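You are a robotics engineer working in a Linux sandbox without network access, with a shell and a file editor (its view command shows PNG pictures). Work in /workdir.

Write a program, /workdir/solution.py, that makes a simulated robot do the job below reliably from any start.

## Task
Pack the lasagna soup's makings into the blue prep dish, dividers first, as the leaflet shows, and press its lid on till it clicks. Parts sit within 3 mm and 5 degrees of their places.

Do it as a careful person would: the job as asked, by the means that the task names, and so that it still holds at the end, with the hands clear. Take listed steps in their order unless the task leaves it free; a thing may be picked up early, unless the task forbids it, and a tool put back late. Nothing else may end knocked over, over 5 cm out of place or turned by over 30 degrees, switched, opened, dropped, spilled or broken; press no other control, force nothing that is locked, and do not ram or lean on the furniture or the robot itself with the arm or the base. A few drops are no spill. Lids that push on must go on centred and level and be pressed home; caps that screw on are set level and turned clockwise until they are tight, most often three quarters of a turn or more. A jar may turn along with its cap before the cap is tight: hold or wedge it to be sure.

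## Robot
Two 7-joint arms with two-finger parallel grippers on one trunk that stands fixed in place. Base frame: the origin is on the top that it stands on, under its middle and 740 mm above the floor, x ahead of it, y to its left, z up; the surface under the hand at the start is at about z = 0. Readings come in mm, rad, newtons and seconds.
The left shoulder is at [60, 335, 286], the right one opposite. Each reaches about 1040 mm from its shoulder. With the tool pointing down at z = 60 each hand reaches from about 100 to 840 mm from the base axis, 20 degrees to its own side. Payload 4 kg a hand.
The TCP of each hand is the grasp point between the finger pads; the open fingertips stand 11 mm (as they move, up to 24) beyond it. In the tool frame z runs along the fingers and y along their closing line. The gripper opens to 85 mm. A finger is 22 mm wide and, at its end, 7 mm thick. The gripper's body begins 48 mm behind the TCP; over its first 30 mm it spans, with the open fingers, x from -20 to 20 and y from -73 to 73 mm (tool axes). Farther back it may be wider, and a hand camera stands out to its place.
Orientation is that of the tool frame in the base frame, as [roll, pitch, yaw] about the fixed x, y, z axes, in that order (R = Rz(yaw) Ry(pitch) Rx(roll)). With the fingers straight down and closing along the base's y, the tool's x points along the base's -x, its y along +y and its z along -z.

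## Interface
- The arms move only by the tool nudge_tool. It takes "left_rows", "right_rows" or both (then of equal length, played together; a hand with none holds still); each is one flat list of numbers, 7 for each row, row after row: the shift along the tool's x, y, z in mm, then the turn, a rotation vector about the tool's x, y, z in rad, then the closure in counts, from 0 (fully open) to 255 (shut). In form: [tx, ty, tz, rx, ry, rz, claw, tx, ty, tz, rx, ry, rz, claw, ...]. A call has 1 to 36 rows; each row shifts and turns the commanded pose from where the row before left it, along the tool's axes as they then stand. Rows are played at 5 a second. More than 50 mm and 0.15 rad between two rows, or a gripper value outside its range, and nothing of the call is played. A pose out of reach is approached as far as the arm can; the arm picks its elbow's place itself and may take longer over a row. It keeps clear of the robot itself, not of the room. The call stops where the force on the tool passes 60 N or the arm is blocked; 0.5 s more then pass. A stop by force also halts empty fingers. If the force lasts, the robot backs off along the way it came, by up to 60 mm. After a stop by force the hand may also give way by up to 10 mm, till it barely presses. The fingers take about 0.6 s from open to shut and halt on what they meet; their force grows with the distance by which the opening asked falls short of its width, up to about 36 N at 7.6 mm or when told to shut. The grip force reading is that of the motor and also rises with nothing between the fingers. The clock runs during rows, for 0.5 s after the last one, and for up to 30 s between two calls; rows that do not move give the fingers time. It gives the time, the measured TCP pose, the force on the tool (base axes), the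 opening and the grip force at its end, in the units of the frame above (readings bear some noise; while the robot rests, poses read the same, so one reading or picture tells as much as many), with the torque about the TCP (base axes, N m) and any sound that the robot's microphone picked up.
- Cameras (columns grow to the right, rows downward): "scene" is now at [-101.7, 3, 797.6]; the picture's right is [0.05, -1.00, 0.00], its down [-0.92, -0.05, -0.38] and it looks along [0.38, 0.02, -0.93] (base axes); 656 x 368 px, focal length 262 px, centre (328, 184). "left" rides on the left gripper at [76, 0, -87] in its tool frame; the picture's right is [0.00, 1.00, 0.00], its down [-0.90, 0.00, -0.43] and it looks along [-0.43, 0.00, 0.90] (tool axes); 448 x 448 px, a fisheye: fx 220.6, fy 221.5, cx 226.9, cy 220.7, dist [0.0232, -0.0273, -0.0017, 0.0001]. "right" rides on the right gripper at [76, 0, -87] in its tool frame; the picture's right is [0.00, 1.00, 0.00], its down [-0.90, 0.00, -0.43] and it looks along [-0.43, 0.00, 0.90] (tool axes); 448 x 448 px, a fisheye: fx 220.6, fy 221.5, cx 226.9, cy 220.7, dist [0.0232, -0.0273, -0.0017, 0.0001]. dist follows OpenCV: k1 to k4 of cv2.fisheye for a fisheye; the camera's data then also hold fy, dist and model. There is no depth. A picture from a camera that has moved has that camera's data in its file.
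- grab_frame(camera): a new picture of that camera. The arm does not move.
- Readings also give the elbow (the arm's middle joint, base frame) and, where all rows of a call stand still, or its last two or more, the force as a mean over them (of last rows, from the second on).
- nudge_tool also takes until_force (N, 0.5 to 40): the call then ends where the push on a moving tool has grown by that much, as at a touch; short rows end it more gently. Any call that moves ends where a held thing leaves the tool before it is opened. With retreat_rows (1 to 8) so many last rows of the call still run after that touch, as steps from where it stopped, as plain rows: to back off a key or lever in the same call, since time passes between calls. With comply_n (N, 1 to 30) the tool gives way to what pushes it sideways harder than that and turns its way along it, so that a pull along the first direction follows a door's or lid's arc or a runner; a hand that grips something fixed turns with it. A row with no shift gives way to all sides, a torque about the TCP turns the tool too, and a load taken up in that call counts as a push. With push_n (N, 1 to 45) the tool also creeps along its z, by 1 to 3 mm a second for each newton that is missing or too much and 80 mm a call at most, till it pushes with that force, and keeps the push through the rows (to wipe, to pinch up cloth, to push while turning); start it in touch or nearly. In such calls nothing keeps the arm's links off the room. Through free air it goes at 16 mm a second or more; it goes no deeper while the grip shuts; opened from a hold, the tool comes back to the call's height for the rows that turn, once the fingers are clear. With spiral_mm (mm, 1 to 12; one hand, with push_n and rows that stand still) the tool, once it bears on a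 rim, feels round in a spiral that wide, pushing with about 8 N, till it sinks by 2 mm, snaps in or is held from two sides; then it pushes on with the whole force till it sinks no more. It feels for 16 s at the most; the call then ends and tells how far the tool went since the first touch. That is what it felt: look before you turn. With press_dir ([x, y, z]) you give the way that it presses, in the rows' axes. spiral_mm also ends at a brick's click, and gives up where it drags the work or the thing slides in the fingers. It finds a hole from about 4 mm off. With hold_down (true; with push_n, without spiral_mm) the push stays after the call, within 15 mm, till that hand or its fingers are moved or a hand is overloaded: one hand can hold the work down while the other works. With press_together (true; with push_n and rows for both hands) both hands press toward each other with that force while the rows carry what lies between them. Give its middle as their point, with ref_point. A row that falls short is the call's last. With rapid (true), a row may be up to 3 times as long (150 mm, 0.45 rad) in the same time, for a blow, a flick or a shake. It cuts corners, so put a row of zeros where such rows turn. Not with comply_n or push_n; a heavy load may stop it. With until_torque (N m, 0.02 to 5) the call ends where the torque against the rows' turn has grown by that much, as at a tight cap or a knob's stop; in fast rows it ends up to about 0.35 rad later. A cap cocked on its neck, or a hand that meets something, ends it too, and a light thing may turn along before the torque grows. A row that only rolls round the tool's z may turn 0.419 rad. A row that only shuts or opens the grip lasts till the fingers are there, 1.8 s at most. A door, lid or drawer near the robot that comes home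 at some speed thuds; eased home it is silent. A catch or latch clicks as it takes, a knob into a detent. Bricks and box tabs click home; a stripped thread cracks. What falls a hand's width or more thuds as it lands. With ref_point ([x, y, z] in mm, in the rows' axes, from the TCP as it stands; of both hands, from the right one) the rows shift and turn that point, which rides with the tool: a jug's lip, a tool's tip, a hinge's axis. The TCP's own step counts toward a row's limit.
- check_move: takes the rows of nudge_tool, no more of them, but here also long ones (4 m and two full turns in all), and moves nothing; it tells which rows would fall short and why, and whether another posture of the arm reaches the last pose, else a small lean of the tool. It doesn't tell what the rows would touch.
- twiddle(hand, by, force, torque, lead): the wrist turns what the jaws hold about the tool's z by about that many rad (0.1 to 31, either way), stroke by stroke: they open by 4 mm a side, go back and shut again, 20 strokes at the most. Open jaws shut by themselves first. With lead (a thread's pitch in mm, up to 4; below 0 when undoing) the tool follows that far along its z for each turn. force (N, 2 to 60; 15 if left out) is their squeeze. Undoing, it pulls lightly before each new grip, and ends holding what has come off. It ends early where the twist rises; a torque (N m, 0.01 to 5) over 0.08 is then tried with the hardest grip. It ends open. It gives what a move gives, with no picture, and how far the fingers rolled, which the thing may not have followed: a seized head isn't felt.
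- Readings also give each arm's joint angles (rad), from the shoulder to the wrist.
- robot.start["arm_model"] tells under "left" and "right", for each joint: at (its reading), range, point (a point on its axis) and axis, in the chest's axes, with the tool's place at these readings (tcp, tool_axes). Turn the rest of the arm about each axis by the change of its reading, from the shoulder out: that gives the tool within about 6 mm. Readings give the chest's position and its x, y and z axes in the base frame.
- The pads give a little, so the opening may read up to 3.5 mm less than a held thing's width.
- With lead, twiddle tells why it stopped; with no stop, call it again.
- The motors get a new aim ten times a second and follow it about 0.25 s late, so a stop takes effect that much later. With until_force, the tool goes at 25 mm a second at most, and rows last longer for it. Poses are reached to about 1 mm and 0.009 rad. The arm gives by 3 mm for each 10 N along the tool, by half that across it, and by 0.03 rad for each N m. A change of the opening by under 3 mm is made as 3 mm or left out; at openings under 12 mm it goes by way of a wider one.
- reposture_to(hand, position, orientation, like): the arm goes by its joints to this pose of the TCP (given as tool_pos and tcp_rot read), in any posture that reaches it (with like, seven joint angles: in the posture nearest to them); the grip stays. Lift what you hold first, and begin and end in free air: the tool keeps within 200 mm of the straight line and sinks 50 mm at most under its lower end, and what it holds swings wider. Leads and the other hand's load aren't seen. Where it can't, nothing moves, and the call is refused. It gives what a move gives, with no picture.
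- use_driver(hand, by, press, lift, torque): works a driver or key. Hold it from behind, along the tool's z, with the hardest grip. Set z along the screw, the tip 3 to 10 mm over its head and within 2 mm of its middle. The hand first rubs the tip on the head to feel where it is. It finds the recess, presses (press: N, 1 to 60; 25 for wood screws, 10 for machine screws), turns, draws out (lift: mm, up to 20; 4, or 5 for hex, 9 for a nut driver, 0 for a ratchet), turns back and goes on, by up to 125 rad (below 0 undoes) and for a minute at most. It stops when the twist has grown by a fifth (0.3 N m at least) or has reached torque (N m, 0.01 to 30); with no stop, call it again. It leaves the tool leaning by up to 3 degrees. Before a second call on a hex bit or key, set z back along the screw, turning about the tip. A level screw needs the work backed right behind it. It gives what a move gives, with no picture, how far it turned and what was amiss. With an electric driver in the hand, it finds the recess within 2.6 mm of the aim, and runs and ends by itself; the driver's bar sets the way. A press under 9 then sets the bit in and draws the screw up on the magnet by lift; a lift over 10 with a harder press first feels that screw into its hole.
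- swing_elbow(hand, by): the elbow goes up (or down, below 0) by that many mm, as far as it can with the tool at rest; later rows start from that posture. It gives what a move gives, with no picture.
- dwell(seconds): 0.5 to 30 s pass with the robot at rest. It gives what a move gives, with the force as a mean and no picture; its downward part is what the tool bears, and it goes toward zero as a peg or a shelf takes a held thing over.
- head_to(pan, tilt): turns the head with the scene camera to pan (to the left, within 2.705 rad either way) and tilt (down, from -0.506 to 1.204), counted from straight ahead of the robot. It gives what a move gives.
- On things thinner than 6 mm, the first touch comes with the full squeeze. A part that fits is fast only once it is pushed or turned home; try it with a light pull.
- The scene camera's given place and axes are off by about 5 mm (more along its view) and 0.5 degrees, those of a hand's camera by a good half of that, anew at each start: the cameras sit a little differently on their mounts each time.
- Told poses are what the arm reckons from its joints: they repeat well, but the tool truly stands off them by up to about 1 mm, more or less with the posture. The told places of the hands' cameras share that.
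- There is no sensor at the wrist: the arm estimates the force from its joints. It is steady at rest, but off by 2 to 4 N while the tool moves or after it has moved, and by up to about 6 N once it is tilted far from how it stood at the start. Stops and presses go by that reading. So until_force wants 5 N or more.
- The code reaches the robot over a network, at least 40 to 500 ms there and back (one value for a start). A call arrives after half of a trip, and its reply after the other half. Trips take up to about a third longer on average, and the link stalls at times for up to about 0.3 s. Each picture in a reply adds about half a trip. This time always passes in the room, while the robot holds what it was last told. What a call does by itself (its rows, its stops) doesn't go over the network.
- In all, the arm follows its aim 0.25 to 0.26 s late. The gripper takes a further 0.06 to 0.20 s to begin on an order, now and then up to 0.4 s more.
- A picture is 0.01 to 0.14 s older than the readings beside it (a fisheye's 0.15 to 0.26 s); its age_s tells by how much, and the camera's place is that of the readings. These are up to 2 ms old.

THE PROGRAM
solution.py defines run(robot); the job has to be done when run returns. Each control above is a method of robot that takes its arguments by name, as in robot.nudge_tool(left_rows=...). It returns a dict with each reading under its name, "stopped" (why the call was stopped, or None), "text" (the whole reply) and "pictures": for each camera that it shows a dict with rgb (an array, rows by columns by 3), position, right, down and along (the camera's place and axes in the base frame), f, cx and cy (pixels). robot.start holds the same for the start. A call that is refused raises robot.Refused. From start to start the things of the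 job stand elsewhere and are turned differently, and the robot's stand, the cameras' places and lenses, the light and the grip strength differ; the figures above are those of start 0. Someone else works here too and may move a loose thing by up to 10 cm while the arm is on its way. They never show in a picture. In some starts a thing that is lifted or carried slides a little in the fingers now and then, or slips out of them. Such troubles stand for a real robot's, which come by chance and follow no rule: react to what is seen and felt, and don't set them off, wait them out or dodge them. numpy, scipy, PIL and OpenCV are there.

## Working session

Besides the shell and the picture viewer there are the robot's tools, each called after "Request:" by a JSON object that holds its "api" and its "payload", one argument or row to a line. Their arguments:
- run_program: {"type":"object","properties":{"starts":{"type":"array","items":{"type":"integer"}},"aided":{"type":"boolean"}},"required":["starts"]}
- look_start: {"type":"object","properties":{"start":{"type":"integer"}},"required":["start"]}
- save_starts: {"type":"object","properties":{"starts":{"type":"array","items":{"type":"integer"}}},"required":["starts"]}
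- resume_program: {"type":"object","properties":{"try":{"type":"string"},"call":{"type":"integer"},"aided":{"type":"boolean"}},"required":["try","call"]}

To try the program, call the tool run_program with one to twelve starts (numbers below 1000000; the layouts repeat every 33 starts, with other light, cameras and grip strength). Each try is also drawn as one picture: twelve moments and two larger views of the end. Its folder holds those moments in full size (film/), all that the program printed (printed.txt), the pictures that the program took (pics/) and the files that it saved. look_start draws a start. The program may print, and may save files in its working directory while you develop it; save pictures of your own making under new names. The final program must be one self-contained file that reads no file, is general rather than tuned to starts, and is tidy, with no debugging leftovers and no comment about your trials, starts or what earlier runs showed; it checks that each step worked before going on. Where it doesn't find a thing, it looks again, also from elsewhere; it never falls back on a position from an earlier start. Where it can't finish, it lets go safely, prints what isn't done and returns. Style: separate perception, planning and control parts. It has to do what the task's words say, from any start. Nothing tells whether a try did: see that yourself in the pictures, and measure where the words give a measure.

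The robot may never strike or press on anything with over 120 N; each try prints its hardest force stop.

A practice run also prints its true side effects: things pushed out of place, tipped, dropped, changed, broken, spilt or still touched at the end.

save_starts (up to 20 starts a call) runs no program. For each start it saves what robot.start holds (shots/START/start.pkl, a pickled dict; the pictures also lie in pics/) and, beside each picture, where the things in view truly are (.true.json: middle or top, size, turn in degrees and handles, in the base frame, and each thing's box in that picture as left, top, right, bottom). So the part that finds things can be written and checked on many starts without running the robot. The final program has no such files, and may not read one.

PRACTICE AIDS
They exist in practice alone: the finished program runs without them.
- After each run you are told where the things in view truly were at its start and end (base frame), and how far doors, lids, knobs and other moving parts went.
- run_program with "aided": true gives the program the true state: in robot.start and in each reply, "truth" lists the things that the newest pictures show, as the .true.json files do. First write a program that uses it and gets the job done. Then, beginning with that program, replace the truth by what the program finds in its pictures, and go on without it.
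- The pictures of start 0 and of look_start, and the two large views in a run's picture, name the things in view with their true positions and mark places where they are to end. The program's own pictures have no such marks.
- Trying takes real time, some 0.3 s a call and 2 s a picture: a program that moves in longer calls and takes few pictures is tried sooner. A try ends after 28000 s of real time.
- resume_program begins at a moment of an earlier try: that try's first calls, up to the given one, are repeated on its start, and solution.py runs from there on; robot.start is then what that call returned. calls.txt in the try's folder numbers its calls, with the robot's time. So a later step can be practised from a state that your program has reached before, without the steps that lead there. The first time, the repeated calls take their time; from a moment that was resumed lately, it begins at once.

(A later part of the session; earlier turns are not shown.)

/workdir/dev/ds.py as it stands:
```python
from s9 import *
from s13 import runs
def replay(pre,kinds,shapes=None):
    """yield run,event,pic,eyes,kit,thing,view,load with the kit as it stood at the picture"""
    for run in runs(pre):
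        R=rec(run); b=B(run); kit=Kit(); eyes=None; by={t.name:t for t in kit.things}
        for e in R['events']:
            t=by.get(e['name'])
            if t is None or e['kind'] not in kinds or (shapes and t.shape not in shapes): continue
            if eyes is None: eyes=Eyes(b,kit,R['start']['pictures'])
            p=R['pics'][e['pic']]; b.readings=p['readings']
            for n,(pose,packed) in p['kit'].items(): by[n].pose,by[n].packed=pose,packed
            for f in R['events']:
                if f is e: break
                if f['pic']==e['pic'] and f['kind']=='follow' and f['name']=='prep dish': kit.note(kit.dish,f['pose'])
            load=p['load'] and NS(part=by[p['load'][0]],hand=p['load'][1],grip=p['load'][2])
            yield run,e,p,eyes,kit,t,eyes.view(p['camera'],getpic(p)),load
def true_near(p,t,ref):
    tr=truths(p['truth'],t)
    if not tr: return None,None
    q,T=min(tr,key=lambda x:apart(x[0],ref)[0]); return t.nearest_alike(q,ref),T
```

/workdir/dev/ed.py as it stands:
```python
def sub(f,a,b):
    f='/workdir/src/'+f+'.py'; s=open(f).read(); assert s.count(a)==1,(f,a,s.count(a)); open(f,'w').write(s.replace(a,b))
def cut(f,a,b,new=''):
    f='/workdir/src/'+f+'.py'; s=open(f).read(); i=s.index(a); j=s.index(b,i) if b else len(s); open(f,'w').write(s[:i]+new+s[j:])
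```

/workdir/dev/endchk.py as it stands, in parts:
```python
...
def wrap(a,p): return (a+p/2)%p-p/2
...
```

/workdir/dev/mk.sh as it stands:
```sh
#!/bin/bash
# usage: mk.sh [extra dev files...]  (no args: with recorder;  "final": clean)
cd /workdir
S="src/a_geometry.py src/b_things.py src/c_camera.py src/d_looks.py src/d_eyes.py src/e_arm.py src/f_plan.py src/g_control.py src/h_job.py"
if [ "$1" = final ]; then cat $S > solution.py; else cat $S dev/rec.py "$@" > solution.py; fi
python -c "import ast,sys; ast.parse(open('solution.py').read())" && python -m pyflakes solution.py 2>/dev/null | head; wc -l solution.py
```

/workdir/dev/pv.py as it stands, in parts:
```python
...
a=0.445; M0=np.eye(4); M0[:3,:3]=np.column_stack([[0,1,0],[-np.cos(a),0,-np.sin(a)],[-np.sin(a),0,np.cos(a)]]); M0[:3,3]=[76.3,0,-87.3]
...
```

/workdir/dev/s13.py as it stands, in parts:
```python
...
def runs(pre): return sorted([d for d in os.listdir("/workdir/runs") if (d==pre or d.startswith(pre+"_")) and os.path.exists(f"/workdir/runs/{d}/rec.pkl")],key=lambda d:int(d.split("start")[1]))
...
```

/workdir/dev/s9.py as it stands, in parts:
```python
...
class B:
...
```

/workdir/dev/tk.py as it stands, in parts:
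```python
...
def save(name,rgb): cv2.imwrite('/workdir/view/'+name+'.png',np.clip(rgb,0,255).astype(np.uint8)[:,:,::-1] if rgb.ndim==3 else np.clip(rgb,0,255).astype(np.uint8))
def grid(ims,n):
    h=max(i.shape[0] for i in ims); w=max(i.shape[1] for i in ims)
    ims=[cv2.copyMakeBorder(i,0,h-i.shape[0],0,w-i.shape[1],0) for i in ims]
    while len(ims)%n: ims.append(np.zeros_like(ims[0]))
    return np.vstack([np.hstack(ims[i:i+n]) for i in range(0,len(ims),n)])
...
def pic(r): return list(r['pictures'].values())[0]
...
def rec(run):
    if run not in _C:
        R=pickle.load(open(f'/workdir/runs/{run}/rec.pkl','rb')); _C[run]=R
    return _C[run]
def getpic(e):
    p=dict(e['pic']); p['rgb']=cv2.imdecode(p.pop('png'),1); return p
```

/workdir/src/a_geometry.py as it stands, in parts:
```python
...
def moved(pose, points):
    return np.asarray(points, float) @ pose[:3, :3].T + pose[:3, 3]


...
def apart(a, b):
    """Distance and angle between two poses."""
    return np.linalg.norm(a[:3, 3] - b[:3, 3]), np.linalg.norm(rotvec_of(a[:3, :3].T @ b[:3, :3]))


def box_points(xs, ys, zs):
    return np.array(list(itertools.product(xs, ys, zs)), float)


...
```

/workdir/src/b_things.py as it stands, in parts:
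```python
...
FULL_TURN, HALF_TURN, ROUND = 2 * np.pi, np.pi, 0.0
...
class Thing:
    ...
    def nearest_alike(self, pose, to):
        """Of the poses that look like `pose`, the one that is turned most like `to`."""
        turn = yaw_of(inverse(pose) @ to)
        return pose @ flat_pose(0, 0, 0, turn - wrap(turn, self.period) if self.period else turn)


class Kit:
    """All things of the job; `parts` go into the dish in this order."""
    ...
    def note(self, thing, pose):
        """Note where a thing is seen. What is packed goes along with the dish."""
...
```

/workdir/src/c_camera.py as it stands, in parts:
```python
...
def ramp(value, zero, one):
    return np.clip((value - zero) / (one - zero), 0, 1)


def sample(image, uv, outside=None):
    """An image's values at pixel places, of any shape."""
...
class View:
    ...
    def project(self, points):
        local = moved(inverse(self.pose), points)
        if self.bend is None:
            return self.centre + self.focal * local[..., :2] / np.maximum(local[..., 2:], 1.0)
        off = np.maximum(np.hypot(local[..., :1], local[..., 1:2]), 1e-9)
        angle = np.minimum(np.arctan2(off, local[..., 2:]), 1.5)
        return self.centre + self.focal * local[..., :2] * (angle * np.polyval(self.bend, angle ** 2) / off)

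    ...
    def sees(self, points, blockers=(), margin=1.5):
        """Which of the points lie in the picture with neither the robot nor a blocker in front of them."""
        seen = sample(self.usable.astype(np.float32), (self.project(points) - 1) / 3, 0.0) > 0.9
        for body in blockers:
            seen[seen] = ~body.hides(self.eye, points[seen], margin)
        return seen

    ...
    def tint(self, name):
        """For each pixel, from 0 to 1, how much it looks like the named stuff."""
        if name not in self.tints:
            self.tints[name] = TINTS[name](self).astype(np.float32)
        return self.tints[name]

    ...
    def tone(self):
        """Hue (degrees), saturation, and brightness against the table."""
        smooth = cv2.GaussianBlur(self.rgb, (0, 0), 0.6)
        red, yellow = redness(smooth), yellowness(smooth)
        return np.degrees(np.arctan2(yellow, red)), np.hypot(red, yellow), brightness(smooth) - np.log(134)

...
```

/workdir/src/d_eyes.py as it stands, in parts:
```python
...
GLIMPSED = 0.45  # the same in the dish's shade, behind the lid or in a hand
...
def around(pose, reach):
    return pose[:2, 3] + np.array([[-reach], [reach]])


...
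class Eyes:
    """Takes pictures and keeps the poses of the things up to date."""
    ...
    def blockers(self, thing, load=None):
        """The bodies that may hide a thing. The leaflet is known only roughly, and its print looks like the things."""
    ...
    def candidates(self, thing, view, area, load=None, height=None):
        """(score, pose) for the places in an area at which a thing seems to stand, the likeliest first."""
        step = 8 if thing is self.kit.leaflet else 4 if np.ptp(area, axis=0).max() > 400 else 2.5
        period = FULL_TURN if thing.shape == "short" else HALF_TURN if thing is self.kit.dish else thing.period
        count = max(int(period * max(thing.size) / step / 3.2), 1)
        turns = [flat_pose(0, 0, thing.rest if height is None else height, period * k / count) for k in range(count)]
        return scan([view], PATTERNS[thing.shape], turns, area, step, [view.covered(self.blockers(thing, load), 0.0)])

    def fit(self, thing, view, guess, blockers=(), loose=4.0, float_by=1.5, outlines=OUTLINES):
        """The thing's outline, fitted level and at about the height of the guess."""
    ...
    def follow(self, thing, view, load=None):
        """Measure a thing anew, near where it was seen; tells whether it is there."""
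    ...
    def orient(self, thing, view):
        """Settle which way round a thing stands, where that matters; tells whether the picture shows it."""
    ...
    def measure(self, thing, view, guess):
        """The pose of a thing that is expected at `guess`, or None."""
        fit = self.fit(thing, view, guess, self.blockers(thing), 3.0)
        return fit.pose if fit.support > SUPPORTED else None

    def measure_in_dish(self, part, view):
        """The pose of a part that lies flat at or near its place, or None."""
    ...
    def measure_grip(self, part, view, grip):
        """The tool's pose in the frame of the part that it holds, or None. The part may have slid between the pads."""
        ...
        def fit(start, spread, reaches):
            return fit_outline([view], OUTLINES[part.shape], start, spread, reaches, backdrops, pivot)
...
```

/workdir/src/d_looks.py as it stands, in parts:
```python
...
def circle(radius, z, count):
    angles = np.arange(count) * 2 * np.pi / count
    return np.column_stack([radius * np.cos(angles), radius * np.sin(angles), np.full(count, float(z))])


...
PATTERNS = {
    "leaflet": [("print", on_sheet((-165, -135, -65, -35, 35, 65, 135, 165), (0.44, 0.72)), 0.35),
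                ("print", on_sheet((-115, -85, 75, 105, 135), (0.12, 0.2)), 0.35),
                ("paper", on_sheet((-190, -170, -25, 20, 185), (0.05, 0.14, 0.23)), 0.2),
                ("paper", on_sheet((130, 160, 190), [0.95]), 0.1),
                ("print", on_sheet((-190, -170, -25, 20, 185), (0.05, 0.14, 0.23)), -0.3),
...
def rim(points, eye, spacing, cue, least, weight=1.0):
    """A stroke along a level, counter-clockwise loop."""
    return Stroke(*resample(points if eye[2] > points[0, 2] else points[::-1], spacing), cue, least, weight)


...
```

View /workdir/view/a.png

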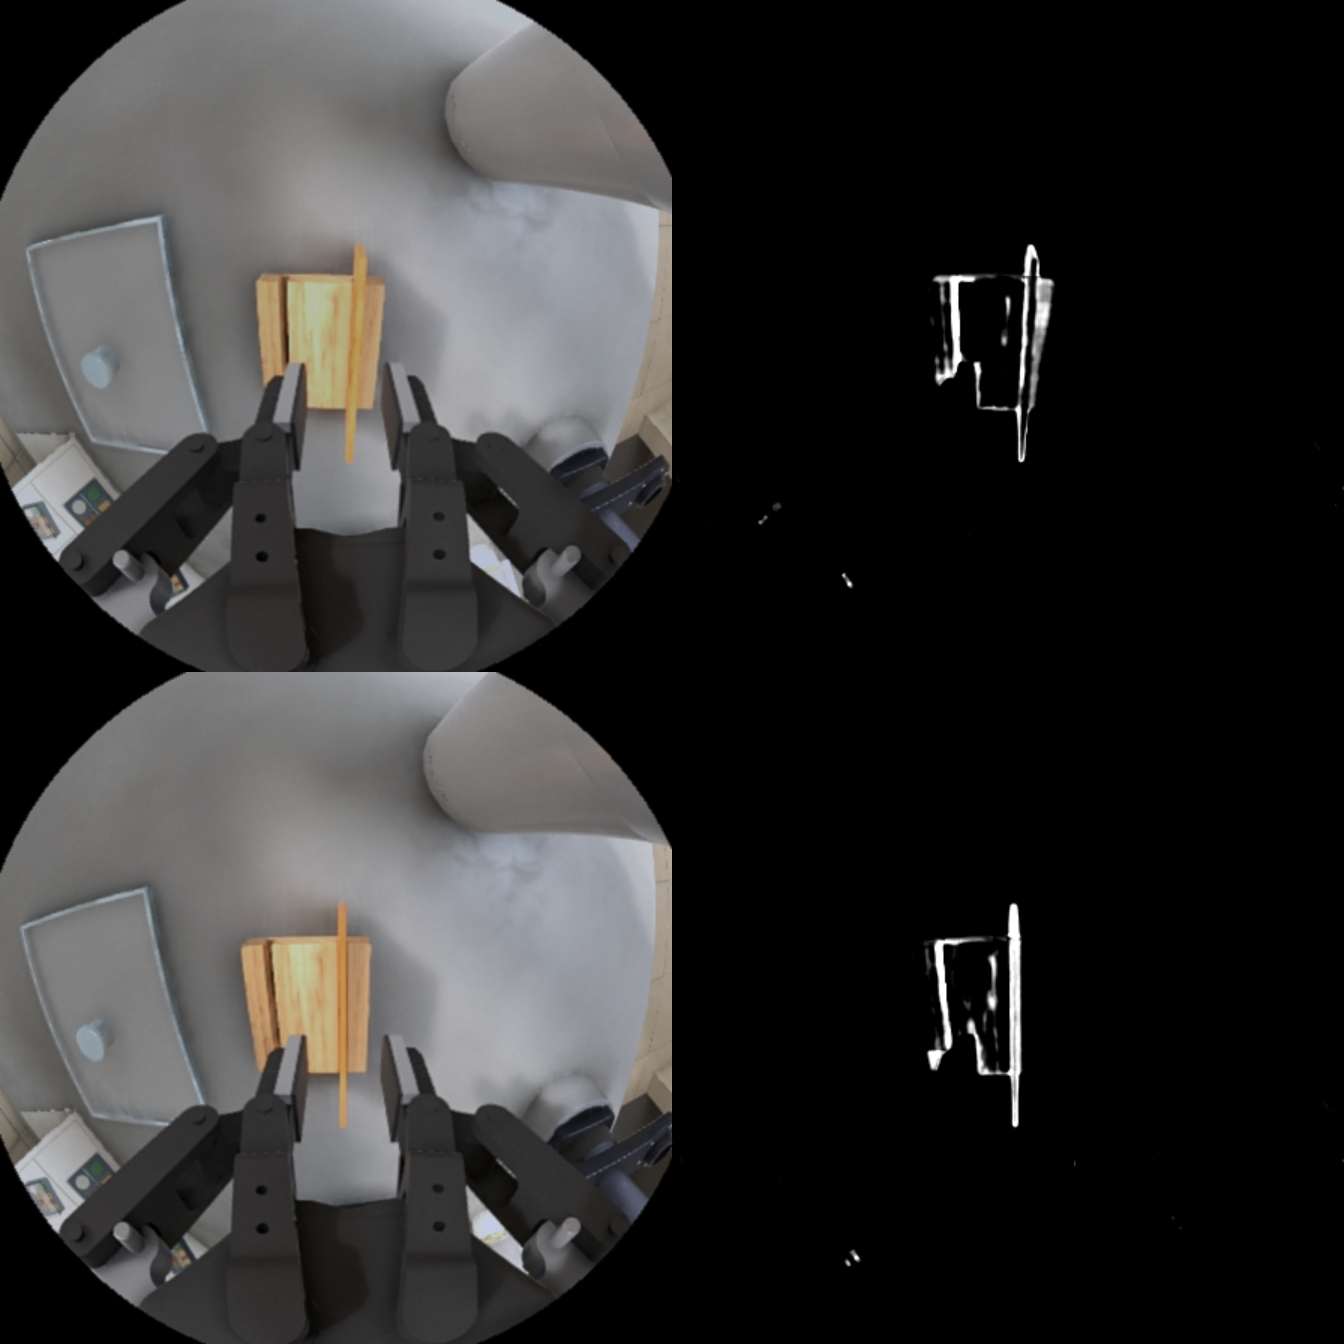

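```bash
cd /workdir/dev; cat > x17.py <<'EOF'
from ds import *
np.set_printoptions(precision=2,suppress=True,linewidth=190)
for run,e,p,eyes,kit,t,view,load in replay('048',['follow','measure'],['short']):
    q,T=true_near(p,t,t.pose); raw=getpic(p)['rgb'].astype(np.float32)
    f=eyes.fit(t,view,q,eyes.blockers(t))
    P=moved(f.pose,box_points(np.linspace(-60,60,9),[0],[48])); P=P[view.sees(P)]; W=moved(q,box_points(np.linspace(-30,30,5),[14,-14],[14])); W=W[view.sees(W)]
    uv=view.project(P); uw=view.project(W)
    c=eyes.candidates(t,view,around(t.pose,130))
    print(run,e['kind'],e['pic'],np.median(sample(raw,uv),0),'hue/sat',np.median(sample(view.tone[0],uv)).round(),np.median(sample(view.tone[1],uv)).round(2),'| wood',np.median(sample(raw,uw),0),np.median(sample(view.tone[0],uw)).round(),np.median(sample(view.tone[1],uw)).round(2),'| score',round(c[0][0],2),'sup',round(f.support,2))
EOF
python x17.py
```

```text
048_start300 follow 7 [211.49 122.3   54.45] hue/sat 53.0 0.82 | wood [182.33 137.92  90.42] 53.0 0.39 | score 0.97 sup 1.0
048_start300 measure 8 [208.17 111.37  35.04] hue/sat 55.0 0.94 | wood [165.25 118.12  74.06] 52.0 0.44 | score 0.92 sup 0.95
048_start301 follow 7 [253.28 186.56  98.52] hue/sat 64.0 0.57 | wood [252.62 208.05 137.25] 64.0 0.34 | score 0.47 sup 0.58
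048_start301 follow 12 [255.   201.22 105.12] hue/sat 68.0 0.55 | wood [252.61 203.03 132.52] 62.0 0.35 | score 0.44 sup 0.71
048_start301 follow 17 [255.   197.41  94.24] hue/sat 69.0 0.63 | wood [253.31 203.47 133.78] 62.0 0.35 | score 0.5 sup 0.74
048_start301 follow 22 [254.99 203.   102.  ] hue/sat 71.0 0.6 | wood [253.48 207.35 137.24] 63.0 0.34 | score 0.42 sup 0.71
048_start301 follow 30 [254.21 199.82 106.36] hue/sat 66.0 0.55 | wood [253.68 207.83 137.35] 63.0 0.33 | score 0.45 sup 0.69
048_start301 follow 35 [254.84 197.06  94.31] hue/sat 69.0 0.63 | wood [253.27 201.46 132.51] 61.0 0.35 | score 0.48 sup 0.73
048_start301 follow 40 [255.   203.22 108.7 ] hue/sat 69.0 0.53 | wood [251.86 199.42 129.7 ] 59.0 0.36 | score 0.5 sup 0.64
048_start301 follow 45 [255.   184.46  87.34] hue/sat 64.0 0.66 | wood [249.51 193.48 125.85] 56.0 0.37 | score 0.83 sup 0.74
048_start301 measure 46 [254.58 179.86  62.75] hue/sat 70.0 0.91 | wood [249.86 197.04 121.65] 61.0 0.39 | score 0.47 sup 0.81
048_start302 follow 7 [172.34  98.02  47.51] hue/sat 49.0 0.75 | wood [128.58  94.74  62.03] 52.0 0.42 | score 0.92 sup 1.0
048_start302 measure 8 [169.81  91.77  38.71] hue/sat 52.0 0.9 | wood [111.99  79.68  49.88] 52.0 0.46 | score 0.89 sup 1.0
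048_start303 follow 7 [227.02 136.    75.3 ] hue/sat 47.0 0.65 | wood [177.6  130.99  87.66] 51.0 0.36 | score 0.96 sup 1.0
048_start303 measure 8 [189.12 106.78  61.43] hue/sat 42.0 0.6 | wood [173.03 130.95  95.5 ] 49.0 0.31 | score 0.75 sup 0.93
048_start304 follow 7 [192.24 106.24  44.26] hue/sat 52.0 0.86 | wood [146.75 102.31  64.05] 50.0 0.46 | score 0.96 sup 1.0
048_start304 measure 8 [161.84  85.    30.72] hue/sat 55.0 0.94 | wood [125.8   85.98  51.42] 51.0 0.47 | score 0.93 sup 1.0
048_start305 follow 7 [196.62 110.17  51.83] hue/sat 48.0 0.74 | wood [147.12 102.17  62.6 ] 52.0 0.46 | score 0.88 sup 0.93
048_start305 measure 8 [190.84 115.08  67.22] hue/sat 43.0 0.57 | wood [136.96  96.45  61.55] 50.0 0.42 | score 0.74 sup 0.8
048_start306 follow 7 [206.94 116.38  56.72] hue/sat 49.0 0.76 | wood [171.3  125.39  85.01] 50.0 0.39 | score 0.96 sup 1.0
048_start306 measure 8 [166.03  91.03  43.09] hue/sat 52.0 0.85 | wood [117.76  80.31  50.59] 49.0 0.49 | score 0.92 sup 1.0
048_start307 follow 7 [193.64 110.28  55.59] hue/sat 50.0 0.75 | wood [143.51 102.9   70.05] 52.0 0.43 | score 0.96 sup 1.0
048_start307 measure 8 [164.88  87.58  35.33] hue/sat 52.0 0.86 | wood [105.38  72.08  47.26] 51.0 0.46 | score 0.93 sup 0.99
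048_start308 follow 7 [155.78  92.6   51.97] hue/sat 46.0 0.7 | wood [98.71 67.94 44.2 ] 50.0 0.44 | score 0.92 sup 0.95
048_start308 measure 8 [143.88  86.44  59.25] hue/sat 37.0 0.51 | wood [103.81  79.81  62.31] 49.0 0.35 | score 0.74 sup 0.87
048_start309 follow 7 [184.56  94.06  39.79] hue/sat 53.0 0.86 | wood [135.54  89.8   56.75] 52.0 0.42 | score 0.99 sup 1.0
048_start309 measure 8 [137.66  66.37  22.82] hue/sat 55.0 0.97 | wood [125.12  82.56  52.27] 53.0 0.44 | score 0.96 sup 1.0
048_start310 follow 7 [176.14  97.57  42.02] hue/sat 52.0 0.85 | wood [149.31 106.14  67.39] 50.0 0.43 | score 0.99 sup 1.0
048_start310 measure 8 [176.69  95.42  37.03] hue/sat 54.0 0.94 | wood [157.67 110.62  70.59] 49.0 0.44 | score 0.98 sup 1.0
```

```bash
cd /workdir/dev; cat s9.py | head -30; cat > x18.py <<'EOF'
from ds import *
import os
rows=[]
for pre in ('029','031','039','044','045','048'):
  for run in runs(pre):
    R=rec(run); v=[]
    for p in R['pics'][1:]:
        if p['camera']=='scene': continue
        raw=getpic(p)['rgb']; c=raw[60:260,100:350].reshape(-1,3)
        v.append((np.median(c[:,1]),(c[:,0]>=250).mean()))
    v=np.array(v); rows.append((v[:,1].max(),np.percentile(v[:,0],[5,50,95]),run))
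    tk._C.clear()
for r in sorted(rows,key=lambda r:-r[0])[:14]: print(r[2],round(r[0],3),r[1])
print(len(rows)); a=np.array([r[1] for r in rows]); print(a.min(0),np.median(a,0),a.max(0))
EOF
python x18.py
```

```text
from pv import *
class B:
    def __init__(s,run): R=rec(run); s.arms=armsof(R['start']); s.readings=R['start']
    def tool(s,h): return toolof(s.readings,h)
    def posture(s,h): return np.array(s.readings[h+'_joint angles'])
    def gap(s,h): return s.readings[h+'_finger_gap']
from types import SimpleNamespace as NS
def states(kinds,shapes=None,runs=RUNS):
    for run in runs:
        R=rec(run); b=B(run); kit=Kit(); eyes=Eyes(b,kit,R['start']['pictures']); by={t.name:t for t in kit.things}; done=set()
        for e in R['events']:
            t=by[e['name']]
            if e['kind'] not in kinds or (shapes and t.shape not in shapes) or (e['pic'],t.name) in done: continue
            done.add((e['pic'],t.name)); p=R['pics'][e['pic']]; b.readings=p['readings']
            for n,(pose,packed) in p['kit'].items(): by[n].pose,by[n].packed=pose,packed
            load=p['load'] and NS(part=by[p['load'][0]],hand=p['load'][1],grip=p['load'][2])
            yield run,e,p,eyes,kit,t,eyes.view(p['camera'],getpic(p)),load
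if __name__=='__main__':
    E={}
    for run,e,p,eyes,kit,t,v,load in states(['follow'],sys.argv[1:]):
        tr=truths(p['truth'],t)
        if not tr: continue
        t0=time.time(); c=eyes.candidates(t,v,around(e['guess'],130),load); dt=time.time()-t0
        def err(q): return min(np.linalg.norm((q-x)[:2,3]) for x,_ in tr)
        good=[x for x in c if err(x[1])<10]; bad=[x for x in c if err(x[1])>35]
        if not good: print('MISS',run,e['pic'],t.name,[(round(s,2),round(err(q))) for s,q in c]); continue
        f=eyes.fit(t,v,good[0][1],eyes.blockers(t,v,load))
        if err(f.pose)>2.5 or f.support<.6: print('off',run,e['pic'],t.name,round(err(good[0][1]),1),round(err(f.pose),1),round(f.support,2),round(f.seen,2))
        fb=eyes.fit(t,v,bad[0][1],eyes.blockers(t,v,load)) if bad else None
        E.setdefault(t.shape+('+'+load.part.shape if load else ''),[]).append([good[0][0],bad[0][0] if bad else 0,err(good[0][1]),err(f.pose),f.support,f.seen,fb.support if fb else 0,dt])
044_start52 0.413 [ 76. 105. 173.]
044_start55 0.193 [ 67.05 108.5  170.05]
048_start301 0.143 [ 77.05 136.5  187.95]
029_start5 0.076 [ 65.9   98.   138.85]
031_start24 0.074 [ 76.05 109.5  138.8 ]
031_start12 0.056 [ 68.  109.  148.6]
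029_start9 0.045 [ 63.6 101.5 127.7]
048_start306 0.044 [ 58.35  93.5  122.95]
029_start13 0.042 [ 64.  110.  137.7]
039_start9 0.042 [ 68.1 103.  131.8]
029_start2 0.039 [ 56.1  92.  116.9]
048_start310 0.037 [ 65.35 111.   138.65]
039_start12 0.035 [ 68.5 114.5 149.5]
029_start1 0.034 [ 58.25  91.5  121.75]
62
[ 40.5  63.  100.6] [ 56.    89.   126.42] [ 77.05 136.5  187.95]
```

```bash
cd /workdir/dev; nproc; cat tk.py | head -40; cat > bright.py <<'EOF'
"""usage: bright.py level runprefixes ; replays perception with pictures scaled to a median level"""
from ds import *
import ds, multiprocessing as mp, collections
level=float(sys.argv[1])
def job(run):
    R=rec(run); b=B(run); kit=Kit(); by={t.name:t for t in kit.things}; out=[]
    med=np.median([np.median(getpic(p)['rgb'][60:260,100:350,1]) for p in R['pics'][1:] if p['camera']!='scene'])
    g=level/med if level else 1.0
    def scaled(pic): pic=dict(pic); pic['rgb']=np.clip(pic['rgb']*g+.5,0,255).astype(np.uint8); return pic
    eyes=Eyes(b,kit,{k:scaled(v) for k,v in R['start']['pictures'].items()}); done=set()
    for e in R['events']:
        t=by.get(e['name'])
        if t is None or e['kind'] in('locate','search') or (e['kind'],e['name'],e['pic']) in done: continue
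        done.add((e['kind'],e['name'],e['pic']))
        p=R['pics'][e['pic']]; b.readings=p['readings']
        for n,(pose,packed) in p['kit'].items(): by[n].pose,by[n].packed=pose,packed; by[n].lost=e['state'][n][2] and n!=t.name
        for f in R['events']:
            if f is e: break
            if f['pic']==e['pic'] and f['kind']=='follow' and f['result']: kit.note(by[f['name']],f['pose'])
        load=p['load'] and NS(part=by[p['load'][0]],hand=p['load'][1],grip=p['load'][2])
        v=eyes.view(p['camera'],scaled(getpic(p))); k=e['kind']; ref=e['result']
        if t.pose is None: continue
        if k=='follow': r=t.pose if eyes.follow(t,v,load) else None; r=None if r is None else t.pose; ref=e['pose'] if ref else None
        elif k=='orient':
            if t.period!=FULL_TURN or t is kit.dish and e['pic']>4: continue
            t.sided=False; r=eyes.orient(t,v); r=t.pose if r else None; ref=e['pose'] if ref else None
        elif k=='measure': r=eyes.measure(t,v,e['args'][0])
        elif k=='measure_in_dish': r=eyes.measure_in_dish(t,v)
        elif k=='measure_grip': r=eyes.measure_grip(t,v,e['args'][0])
        if ref is None: st='both none' if r is None else 'gained'
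        elif r is None: st='LOST'
        else:
            d,a=apart(r if k in('measure_grip','orient') else t.nearest_alike(r,ref),ref); st='ok' if d<1.2 and (a<.04 or not t.period) else 'OFF'
        out.append((k,t.shape,st,run[4:]+':'+str(e['pic'])))
    return out
if __name__=='__main__':
    rs=[r for pre in sys.argv[2:] for r in runs(pre)]
    with mp.Pool(4) as P: res=sum(P.map(job,rs,1),[])
    T=collections.defaultdict(list)
    for k,s,st,w in res: T[k,s].append((st,w))
    for key,v in sorted(T.items()):
        c=collections.Counter(s for s,_ in v)
        if c['ok']<len(v): print(*key,dict(c),[w for s,w in v if s in('LOST','OFF')][:5])
EOF
export OMP_NUM_THREADS=1; time python bright.py 0 048; time python bright.py 140 048
```

```text
2
import numpy as np, cv2, pickle
from scipy.spatial.transform import Rotation as Rot
def proj(p,X):
    X=np.asarray(X,float); d=X-p['position']
    x,y,z=d@p['right'],d@p['down'],d@p['along']
    if p.get('model')=='fisheye':
        r=np.hypot(x,y); th=np.arctan2(r,z); k=p['dist']; t2=th*th
        s=th*(1+t2*(k[0]+t2*(k[1]+t2*(k[2]+t2*k[3]))))/np.maximum(r,1e-9)
        return np.stack([p['cx']+p['f']*x*s,p['cy']+p['fy']*y*s],-1)
    return np.stack([p['cx']+p['f']*x/z,p['cy']+p['f']*y/z],-1)
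def ray(p,uv):
    uv=np.asarray(uv,float)
    x=(uv[...,0]-p['cx'])/p['f']; y=(uv[...,1]-p['cy'])/p.get('fy',p['f'])
    if p.get('model')=='fisheye':
        rd=np.hypot(x,y); th=rd.copy(); k=p['dist']
        for _ in range(12):
            t2=th*th; th=rd/(1+t2*(k[0]+t2*(k[1]+t2*(k[2]+t2*k[3]))))
        s=np.sin(th)/np.maximum(rd,1e-9); x,y,z=x*s,y*s,np.cos(th)
    else: z=np.ones_like(x)
    d=x[...,None]*p['right']+y[...,None]*p['down']+z[...,None]*p['along']
    return d/np.linalg.norm(d,axis=-1,keepdims=True)
def rect(p,o,eu,ev,ur,vr,res):
    u=np.arange(ur[0],ur[1]+1e-6,res); v=np.arange(vr[1],vr[0]-1e-6,-res)
    U,V=np.meshgrid(u,v); X=np.asarray(o)+U[...,None]*np.asarray(eu)+V[...,None]*np.asarray(ev)
    q=proj(p,X).astype(np.float32)
    return cv2.remap(p['rgb'],q[...,0],q[...,1],cv2.INTER_CUBIC)
def save(name,rgb): cv2.imwrite('/workdir/view/'+name+'.png',np.clip(rgb,0,255).astype(np.uint8)[:,:,::-1] if rgb.ndim==3 else np.clip(rgb,0,255).astype(np.uint8))
def grid(ims,n):
    h=max(i.shape[0] for i in ims); w=max(i.shape[1] for i in ims)
    ims=[cv2.copyMakeBorder(i,0,h-i.shape[0],0,w-i.shape[1],0) for i in ims]
    while len(ims)%n: ims.append(np.zeros_like(ims[0]))
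    return np.vstack([np.hstack(ims[i:i+n]) for i in range(0,len(ims),n)])
def load(run):
    L=pickle.load(open(f'/workdir/runs/{run}/log.pkl','rb'))
    return L
def pic(r): return list(r['pictures'].values())[0]
def up(im,f): return cv2.resize(im,None,fx=f,fy=f,interpolation=cv2.INTER_CUBIC)
_C={}
def rec(run):
    if run not in _C:
follow sausage {'ok': 26, 'OFF': 1} ['start307:20']
follow short {'ok': 11, 'both none': 7} []
follow spinach {'ok': 14, 'both none': 1} []
measure lid {'ok': 11, 'both none': 1} []
measure onion {'ok': 11, 'both none': 1} []
measure spinach {'ok': 11, 'both none': 2} []
follow long {'ok': 10, 'OFF': 1} ['start307:2']
follow noodles {'ok': 10, 'LOST': 1, 'OFF': 1} ['start304:22', 'start309:28']
follow onion {'ok': 9, 'LOST': 4} ['start303:27', 'start304:27', 'start307:31', 'start309:33']
follow sausage {'OFF': 4, 'ok': 23} ['start300:12', 'start300:17', 'start307:20', 'start308:12']
follow short {'ok': 10, 'both none': 7, 'LOST': 1} ['start303:7']
follow spinach {'ok': 13, 'LOST': 1, 'both none': 1} ['start307:39']
measure lid {'ok': 11, 'both none': 1} []
measure onion {'ok': 11, 'both none': 1} []
measure spinach {'ok': 11, 'both none': 2} []
measure_grip noodles {'ok': 22, 'OFF': 2} ['start303:25', 'start310:24']
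measure_grip onion {'ok': 21, 'OFF': 1} ['start303:29']
measure_grip sausage {'ok': 42, 'OFF': 5} ['start305:19', 'start305:20', 'start307:22', 'start308:20', 'start309:20']
measure_in_dish noodles {'ok': 29, 'OFF': 1} ['start303:40']
real	1m33.490s
user	2m58.425s
sys	0m3.143s

real	1m40.008s
user	3m9.997s
sys	0m3.611s
```

```bash
cd /workdir/dev; cat > x19.py <<'EOF'
from ds import *
ims=[]
want={'048_start303':(27,7),'048_start304':(27,22),'048_start307':(31,39),'048_start309':(33,28),'048_start301':(88,89,90,91)}
for run,e,p,eyes,kit,t,view,load in replay('048',['follow'],['onion','noodles','short','spinach']):
    if e['pic'] not in want.get(run,()): continue
    R=rec(run); med=np.median([np.median(getpic(p)['rgb'][60:260,100:350,1]) for p in R['pics'][1:] if p['camera']!='scene'])
    pic=dict(getpic(p)); pic['rgb']=np.clip(pic['rgb']*140/med,0,255).astype(np.uint8); v=eyes.view(p['camera'],pic)
    q,T=true_near(p,t,t.pose); c=eyes.candidates(t,v,around(t.pose,130)); f=eyes.fit(t,v,q,eyes.blockers(t))
    print(run,e['pic'],t.shape,[(round(s,2),round(apart(x,q)[0])) for s,x in c[:2]],'sup',round(f.support,2))
    u=v.project(moved(q,[0,0,30])).astype(int); sl=np.s_[max(u[1]-90,0):u[1]+90,u[0]-90:u[0]+90]
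    ims+=[up(pic['rgb'][sl],1.5),up(cv2.cvtColor((v.tint(PATTERNS[t.shape][0][0])*255).astype(np.uint8),cv2.COLOR_GRAY2RGB)[sl],1.5)]
save('a',grid(ims,6))
EOF
python x19.py
```

```text
048_start301 91 spinach [(0.23, 45), (0.21, 105)] sup 0.22
048_start303 7 short [(0.21, 115), (0.21, 130)] sup 0.45
048_start303 27 onion [(0.16, 133), (0.13, 176)] sup 0.07
048_start304 22 noodles [(0.23, 149), (0.23, 126)] sup 0.24
048_start304 27 onion [(0.16, 83), (0.16, 22)] sup 0.08
048_start307 31 onion [(0.16, 34), (0.15, 118)] sup 0.08
048_start307 39 spinach [(0.42, 127), (0.38, 139)] sup 0.43
048_start309 28 noodles [(0.22, 93), (0.22, 93)] sup 0.22
048_start309 33 onion [(0.15, 22), (0.14, 89)] sup 0.06
```

View /workdir/view/a.png

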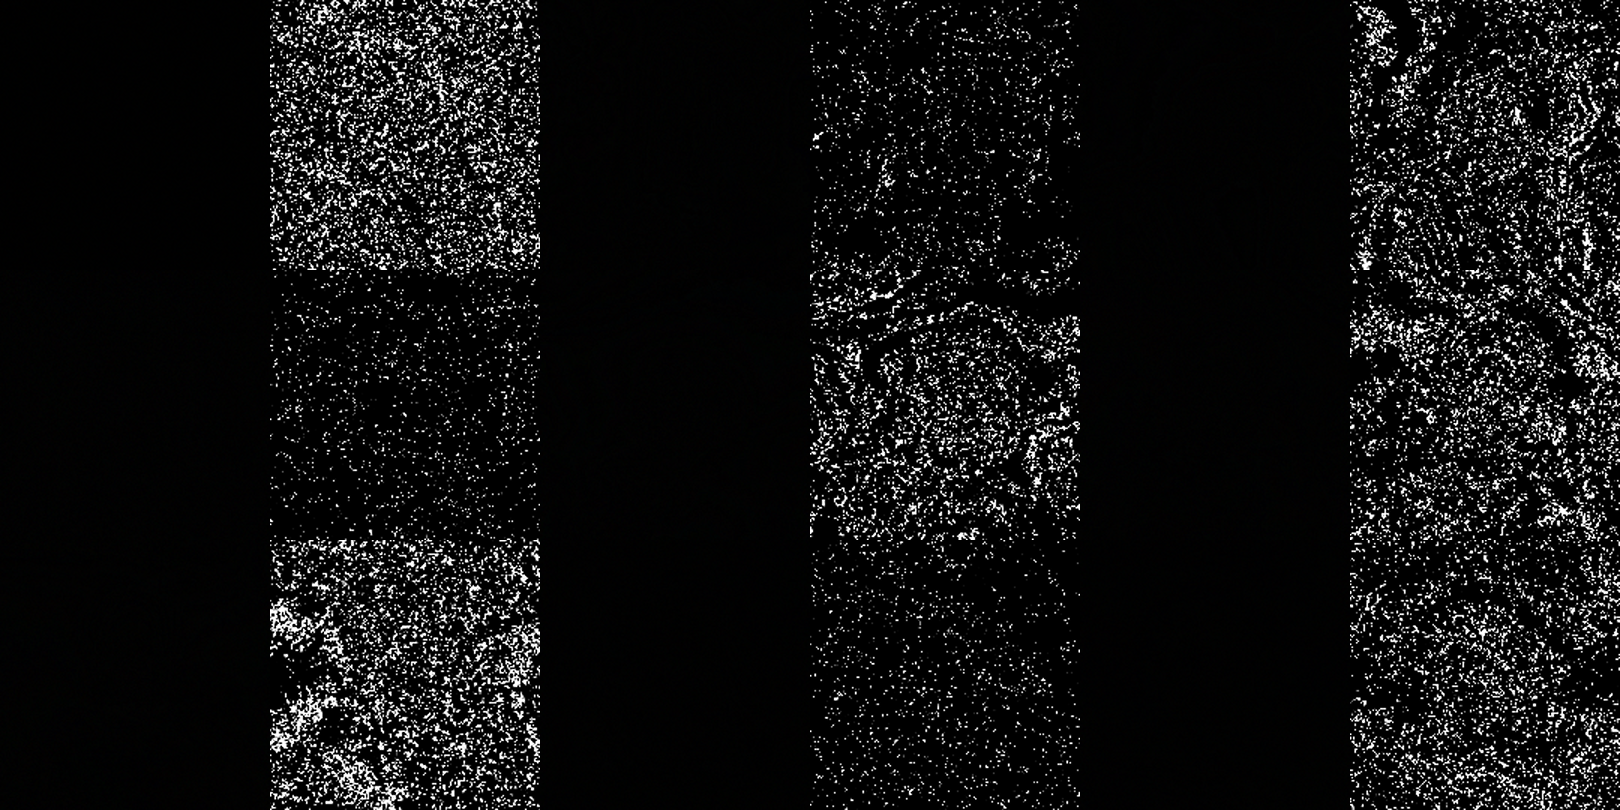

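```bash
cd /workdir/dev; sed -i "s/pic\['rgb'\]\*140\/med/pic['rgb']*(140\/med)/" x19.py; python x19.py
```

```text
048_start301 91 spinach [(0.99, 1), (0.13, 109)] sup 0.95
048_start303 7 short [(0.55, 10), (0.55, 39)] sup 0.55
048_start303 27 onion [(0.95, 2), (0.12, 76)] sup 0.55
048_start304 22 noodles [(0.42, 5), (0.32, 23)] sup 0.93
048_start304 27 onion [(0.96, 0), (0.2, 105)] sup 0.58
048_start307 31 onion [(0.87, 1), (0.14, 106)] sup 0.56
048_start307 39 spinach [(0.71, 10), (0.13, 117)] sup 0.53
048_start309 28 noodles [(0.84, 2), (0.46, 77)] sup 0.98
048_start309 33 onion [(0.9, 3), (0.22, 144)] sup 0.57
```

View /workdir/view/a.png

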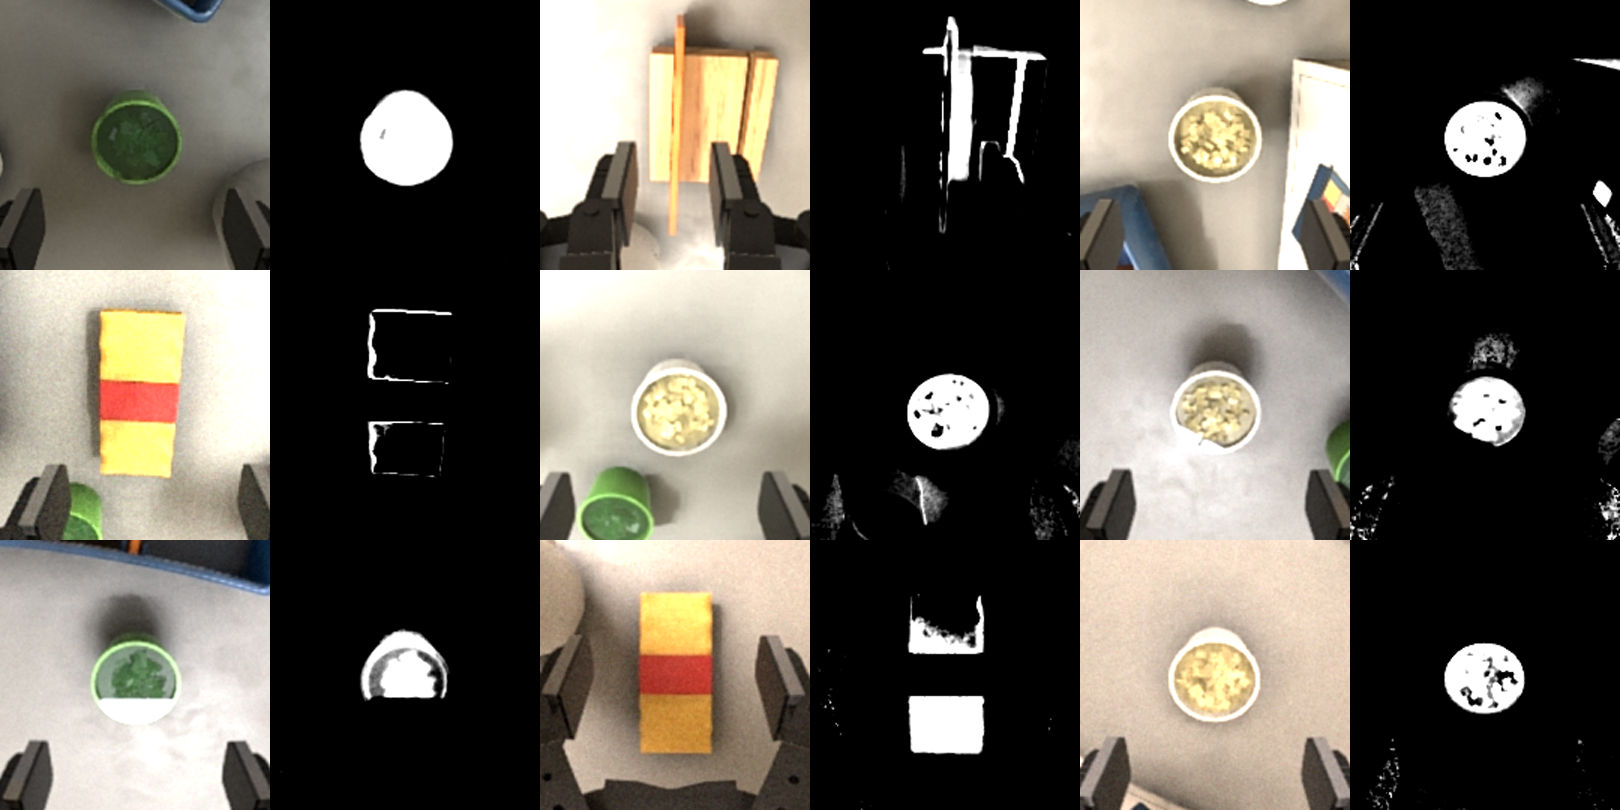

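```bash
cd /workdir/dev; python - <<'EOF'
from ed import sub,cut
sub('c_camera','''        self.tool, self.tints = tool, {}
''','''        self.tool, self.tints = tool, {}
        self.glare = ramp(cv2.GaussianBlur(self.rgb[..., 0], (0, 0), 0.6), 235, 250)
''')
sub('c_camera','''        return ramp(np.abs(wrap(self.tone[0] - hue, 360)), 1.6 * width, width) * ramp(self.tone[1], dull, vivid)
''','''        """Patches of a hue. Where glare takes the red to its limit, the hue drifts towards yellow."""
        drift = wrap(self.tone[0] - hue, 360)
        drift -= np.clip(drift, 0, 22 * self.glare)
        return ramp(np.abs(drift), 1.6 * width, width) * ramp(self.tone[1], dull, vivid)
''')
sub('d_looks','''    return [rim(circle(27.5, height, 48), eye, 2, cue, 8), rim(circle(25.5, height, 48)[::-1], eye, 2, cue, 8)]
''','''    loops = circle(27.5, height, 48), circle(25.5, height, 48)[::-1]
    return [replace(rim(loop, eye, 2, cue, 8), slack=1.3) for loop in loops]
''')
sub('d_eyes','''        if not poses:
            return False
        self.kit.note(thing, poses[0])
''','''        if not poses and thing is not self.kit.dish:  # glare may have spoilt its colours or a part of its edges
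            fit = self.fit(thing, view, last, blockers, 3.0)
            poses = [fit.pose] if fit.support * fit.seen > GLIMPSED and apart(fit.pose, last)[0] < 4 else []
        if not poses:
            return False
        self.kit.note(thing, poses[0])
''')
EOF
cat pv.py | head -20; cd ..; dev/mk.sh; cd dev; export OMP_NUM_THREADS=1; python bright.py 0 048; echo; python bright.py 140 048; echo; python bright.py 170 048
```

```text
from data import *
import time
loadsrc(globals(),'a_geometry','b_things','c_camera','d_looks','e_arm')
np.set_printoptions(precision=2,suppress=True,linewidth=200)
a=0.445; M0=np.eye(4); M0[:3,:3]=np.column_stack([[0,1,0],[-np.cos(a),0,-np.sin(a)],[-np.sin(a),0,np.cos(a)]]); M0[:3,3]=[76.3,0,-87.3]
RUNS=['018_start0','018_start8']+[f'024_start{s}' for s in range(100,106)]
def toolof(r,h): return pose_of(r[h+'_tool_pos'],Rotation.from_euler('xyz',r[h+'_tcp_rot']).as_rotvec())
def armsof(st):
    chest=pose_of(st['chest position'],rotvec_of(np.array(st['chest axes']).T)); return {h:Arm(st['arm_model'][h],chest) for h in HANDS}
def parts(arms,r,cam):
    out=list(TRUNK[:1])+([] if cam=='scene' else TRUNK[1:])
    for h in HANDS:
        t,j,_=arms[h].forward(np.array(r[h+'_joint angles'])); out+=[arms[h].pedestal]
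        if h==cam: out+=[s.at(toolof(r,h)) for s in gripper_solids(r[h+'_finger_gap'])]
        else: out+=[Rod(*l) for l in links(j[0])]+[Rod(j[0,6],t[0,:3,3],50)]
    return out
def truths(T,thing):
    return [(flat_pose(t['centre'][0],t['centre'][1],t['centre'][2]-thing.size[2]/2,np.radians(t['yaw'])),t) for t in T or [] if t['name']==NAMES[thing.name]]
loadsrc(globals(),'d_eyes')
_M={}
2335 solution.py
follow sausage {'ok': 26, 'OFF': 1} ['start307:20']
follow short {'ok': 11, 'gained': 7} []
follow spinach {'ok': 14, 'both none': 1} []
measure lid {'ok': 11, 'both none': 1} []
measure onion {'ok': 11, 'both none': 1} []
measure spinach {'ok': 11, 'both none': 2} []
measure_grip onion {'OFF': 1, 'ok': 21} ['start300:30']

follow long {'ok': 10, 'OFF': 1} ['start307:2']
follow noodles {'ok': 10, 'OFF': 2} ['start304:22', 'start309:28']
follow onion {'ok': 12, 'OFF': 1} ['start303:27']
follow sausage {'OFF': 4, 'ok': 23} ['start300:12', 'start300:17', 'start307:20', 'start308:12']
follow short {'ok': 10, 'gained': 7, 'OFF': 1} ['start303:7']
follow spinach {'ok': 14, 'both none': 1} []
measure lid {'ok': 11, 'both none': 1} []
measure onion {'ok': 11, 'both none': 1} []
measure spinach {'ok': 11, 'both none': 2} []
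measure_grip noodles {'ok': 22, 'OFF': 2} ['start303:25', 'start310:24']
measure_grip onion {'OFF': 1, 'ok': 21} ['start300:30']
measure_grip sausage {'ok': 42, 'OFF': 5} ['start305:19', 'start305:20', 'start307:22', 'start308:20', 'start309:20']
measure_in_dish noodles {'ok': 29, 'OFF': 1} ['start303:40']

follow dish {'ok': 286, 'OFF': 8} ['start300:22', 'start300:32', 'start303:21', 'start304:29', 'start304:30']
follow long {'OFF': 3, 'ok': 6, 'LOST': 2} ['start300:2', 'start302:2', 'start307:2', 'start308:2', 'start309:2']
follow noodles {'OFF': 4, 'ok': 8} ['start300:23', 'start302:33', 'start303:22', 'start304:22']
follow onion {'ok': 9, 'LOST': 4} ['start304:27', 'start307:31', 'start307:34', 'start308:31']
follow sausage {'OFF': 6, 'ok': 21} ['start300:12', 'start300:17', 'start302:17', 'start307:13', 'start307:20']
follow short {'ok': 5, 'both none': 1, 'gained': 6, 'OFF': 5, 'LOST': 1} ['start303:7', 'start304:7', 'start305:7', 'start307:7', 'start308:7']
follow spinach {'LOST': 1, 'ok': 10, 'OFF': 3, 'both none': 1} ['start300:33', 'start302:43', 'start303:32', 'start307:39']
measure lid {'ok': 11, 'both none': 1} []
measure long {'LOST': 1, 'ok': 10} ['start300:3']
measure onion {'ok': 10, 'both none': 1, 'OFF': 1} ['start307:35']
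measure short {'ok': 10, 'OFF': 1} ['start305:8']
measure spinach {'ok': 9, 'OFF': 2, 'both none': 2} ['start305:34', 'start307:40']
measure_grip lid {'ok': 15, 'OFF': 7} ['start303:43', 'start304:40', 'start304:41', 'start306:47', 'start307:47']
measure_grip noodles {'ok': 17, 'OFF': 7} ['start301:83', 'start303:25', 'start306:31', 'start307:27', 'start308:26']
measure_grip onion {'OFF': 1, 'ok': 21} ['start300:30']
measure_grip sausage {'ok': 42, 'OFF': 5} ['start303:14', 'start304:19', 'start305:20', 'start308:20', 'start309:20']
measure_grip spinach {'ok': 21, 'OFF': 1} ['start303:34']
measure_in_dish onion {'OFF': 1, 'ok': 23} ['start300:32']
measure_in_dish short {'ok': 23, 'OFF': 1} ['start303:11']
orient long {'LOST': 4, 'ok': 7} ['start300:2', 'start301:2', 'start304:2', 'start307:2']
```

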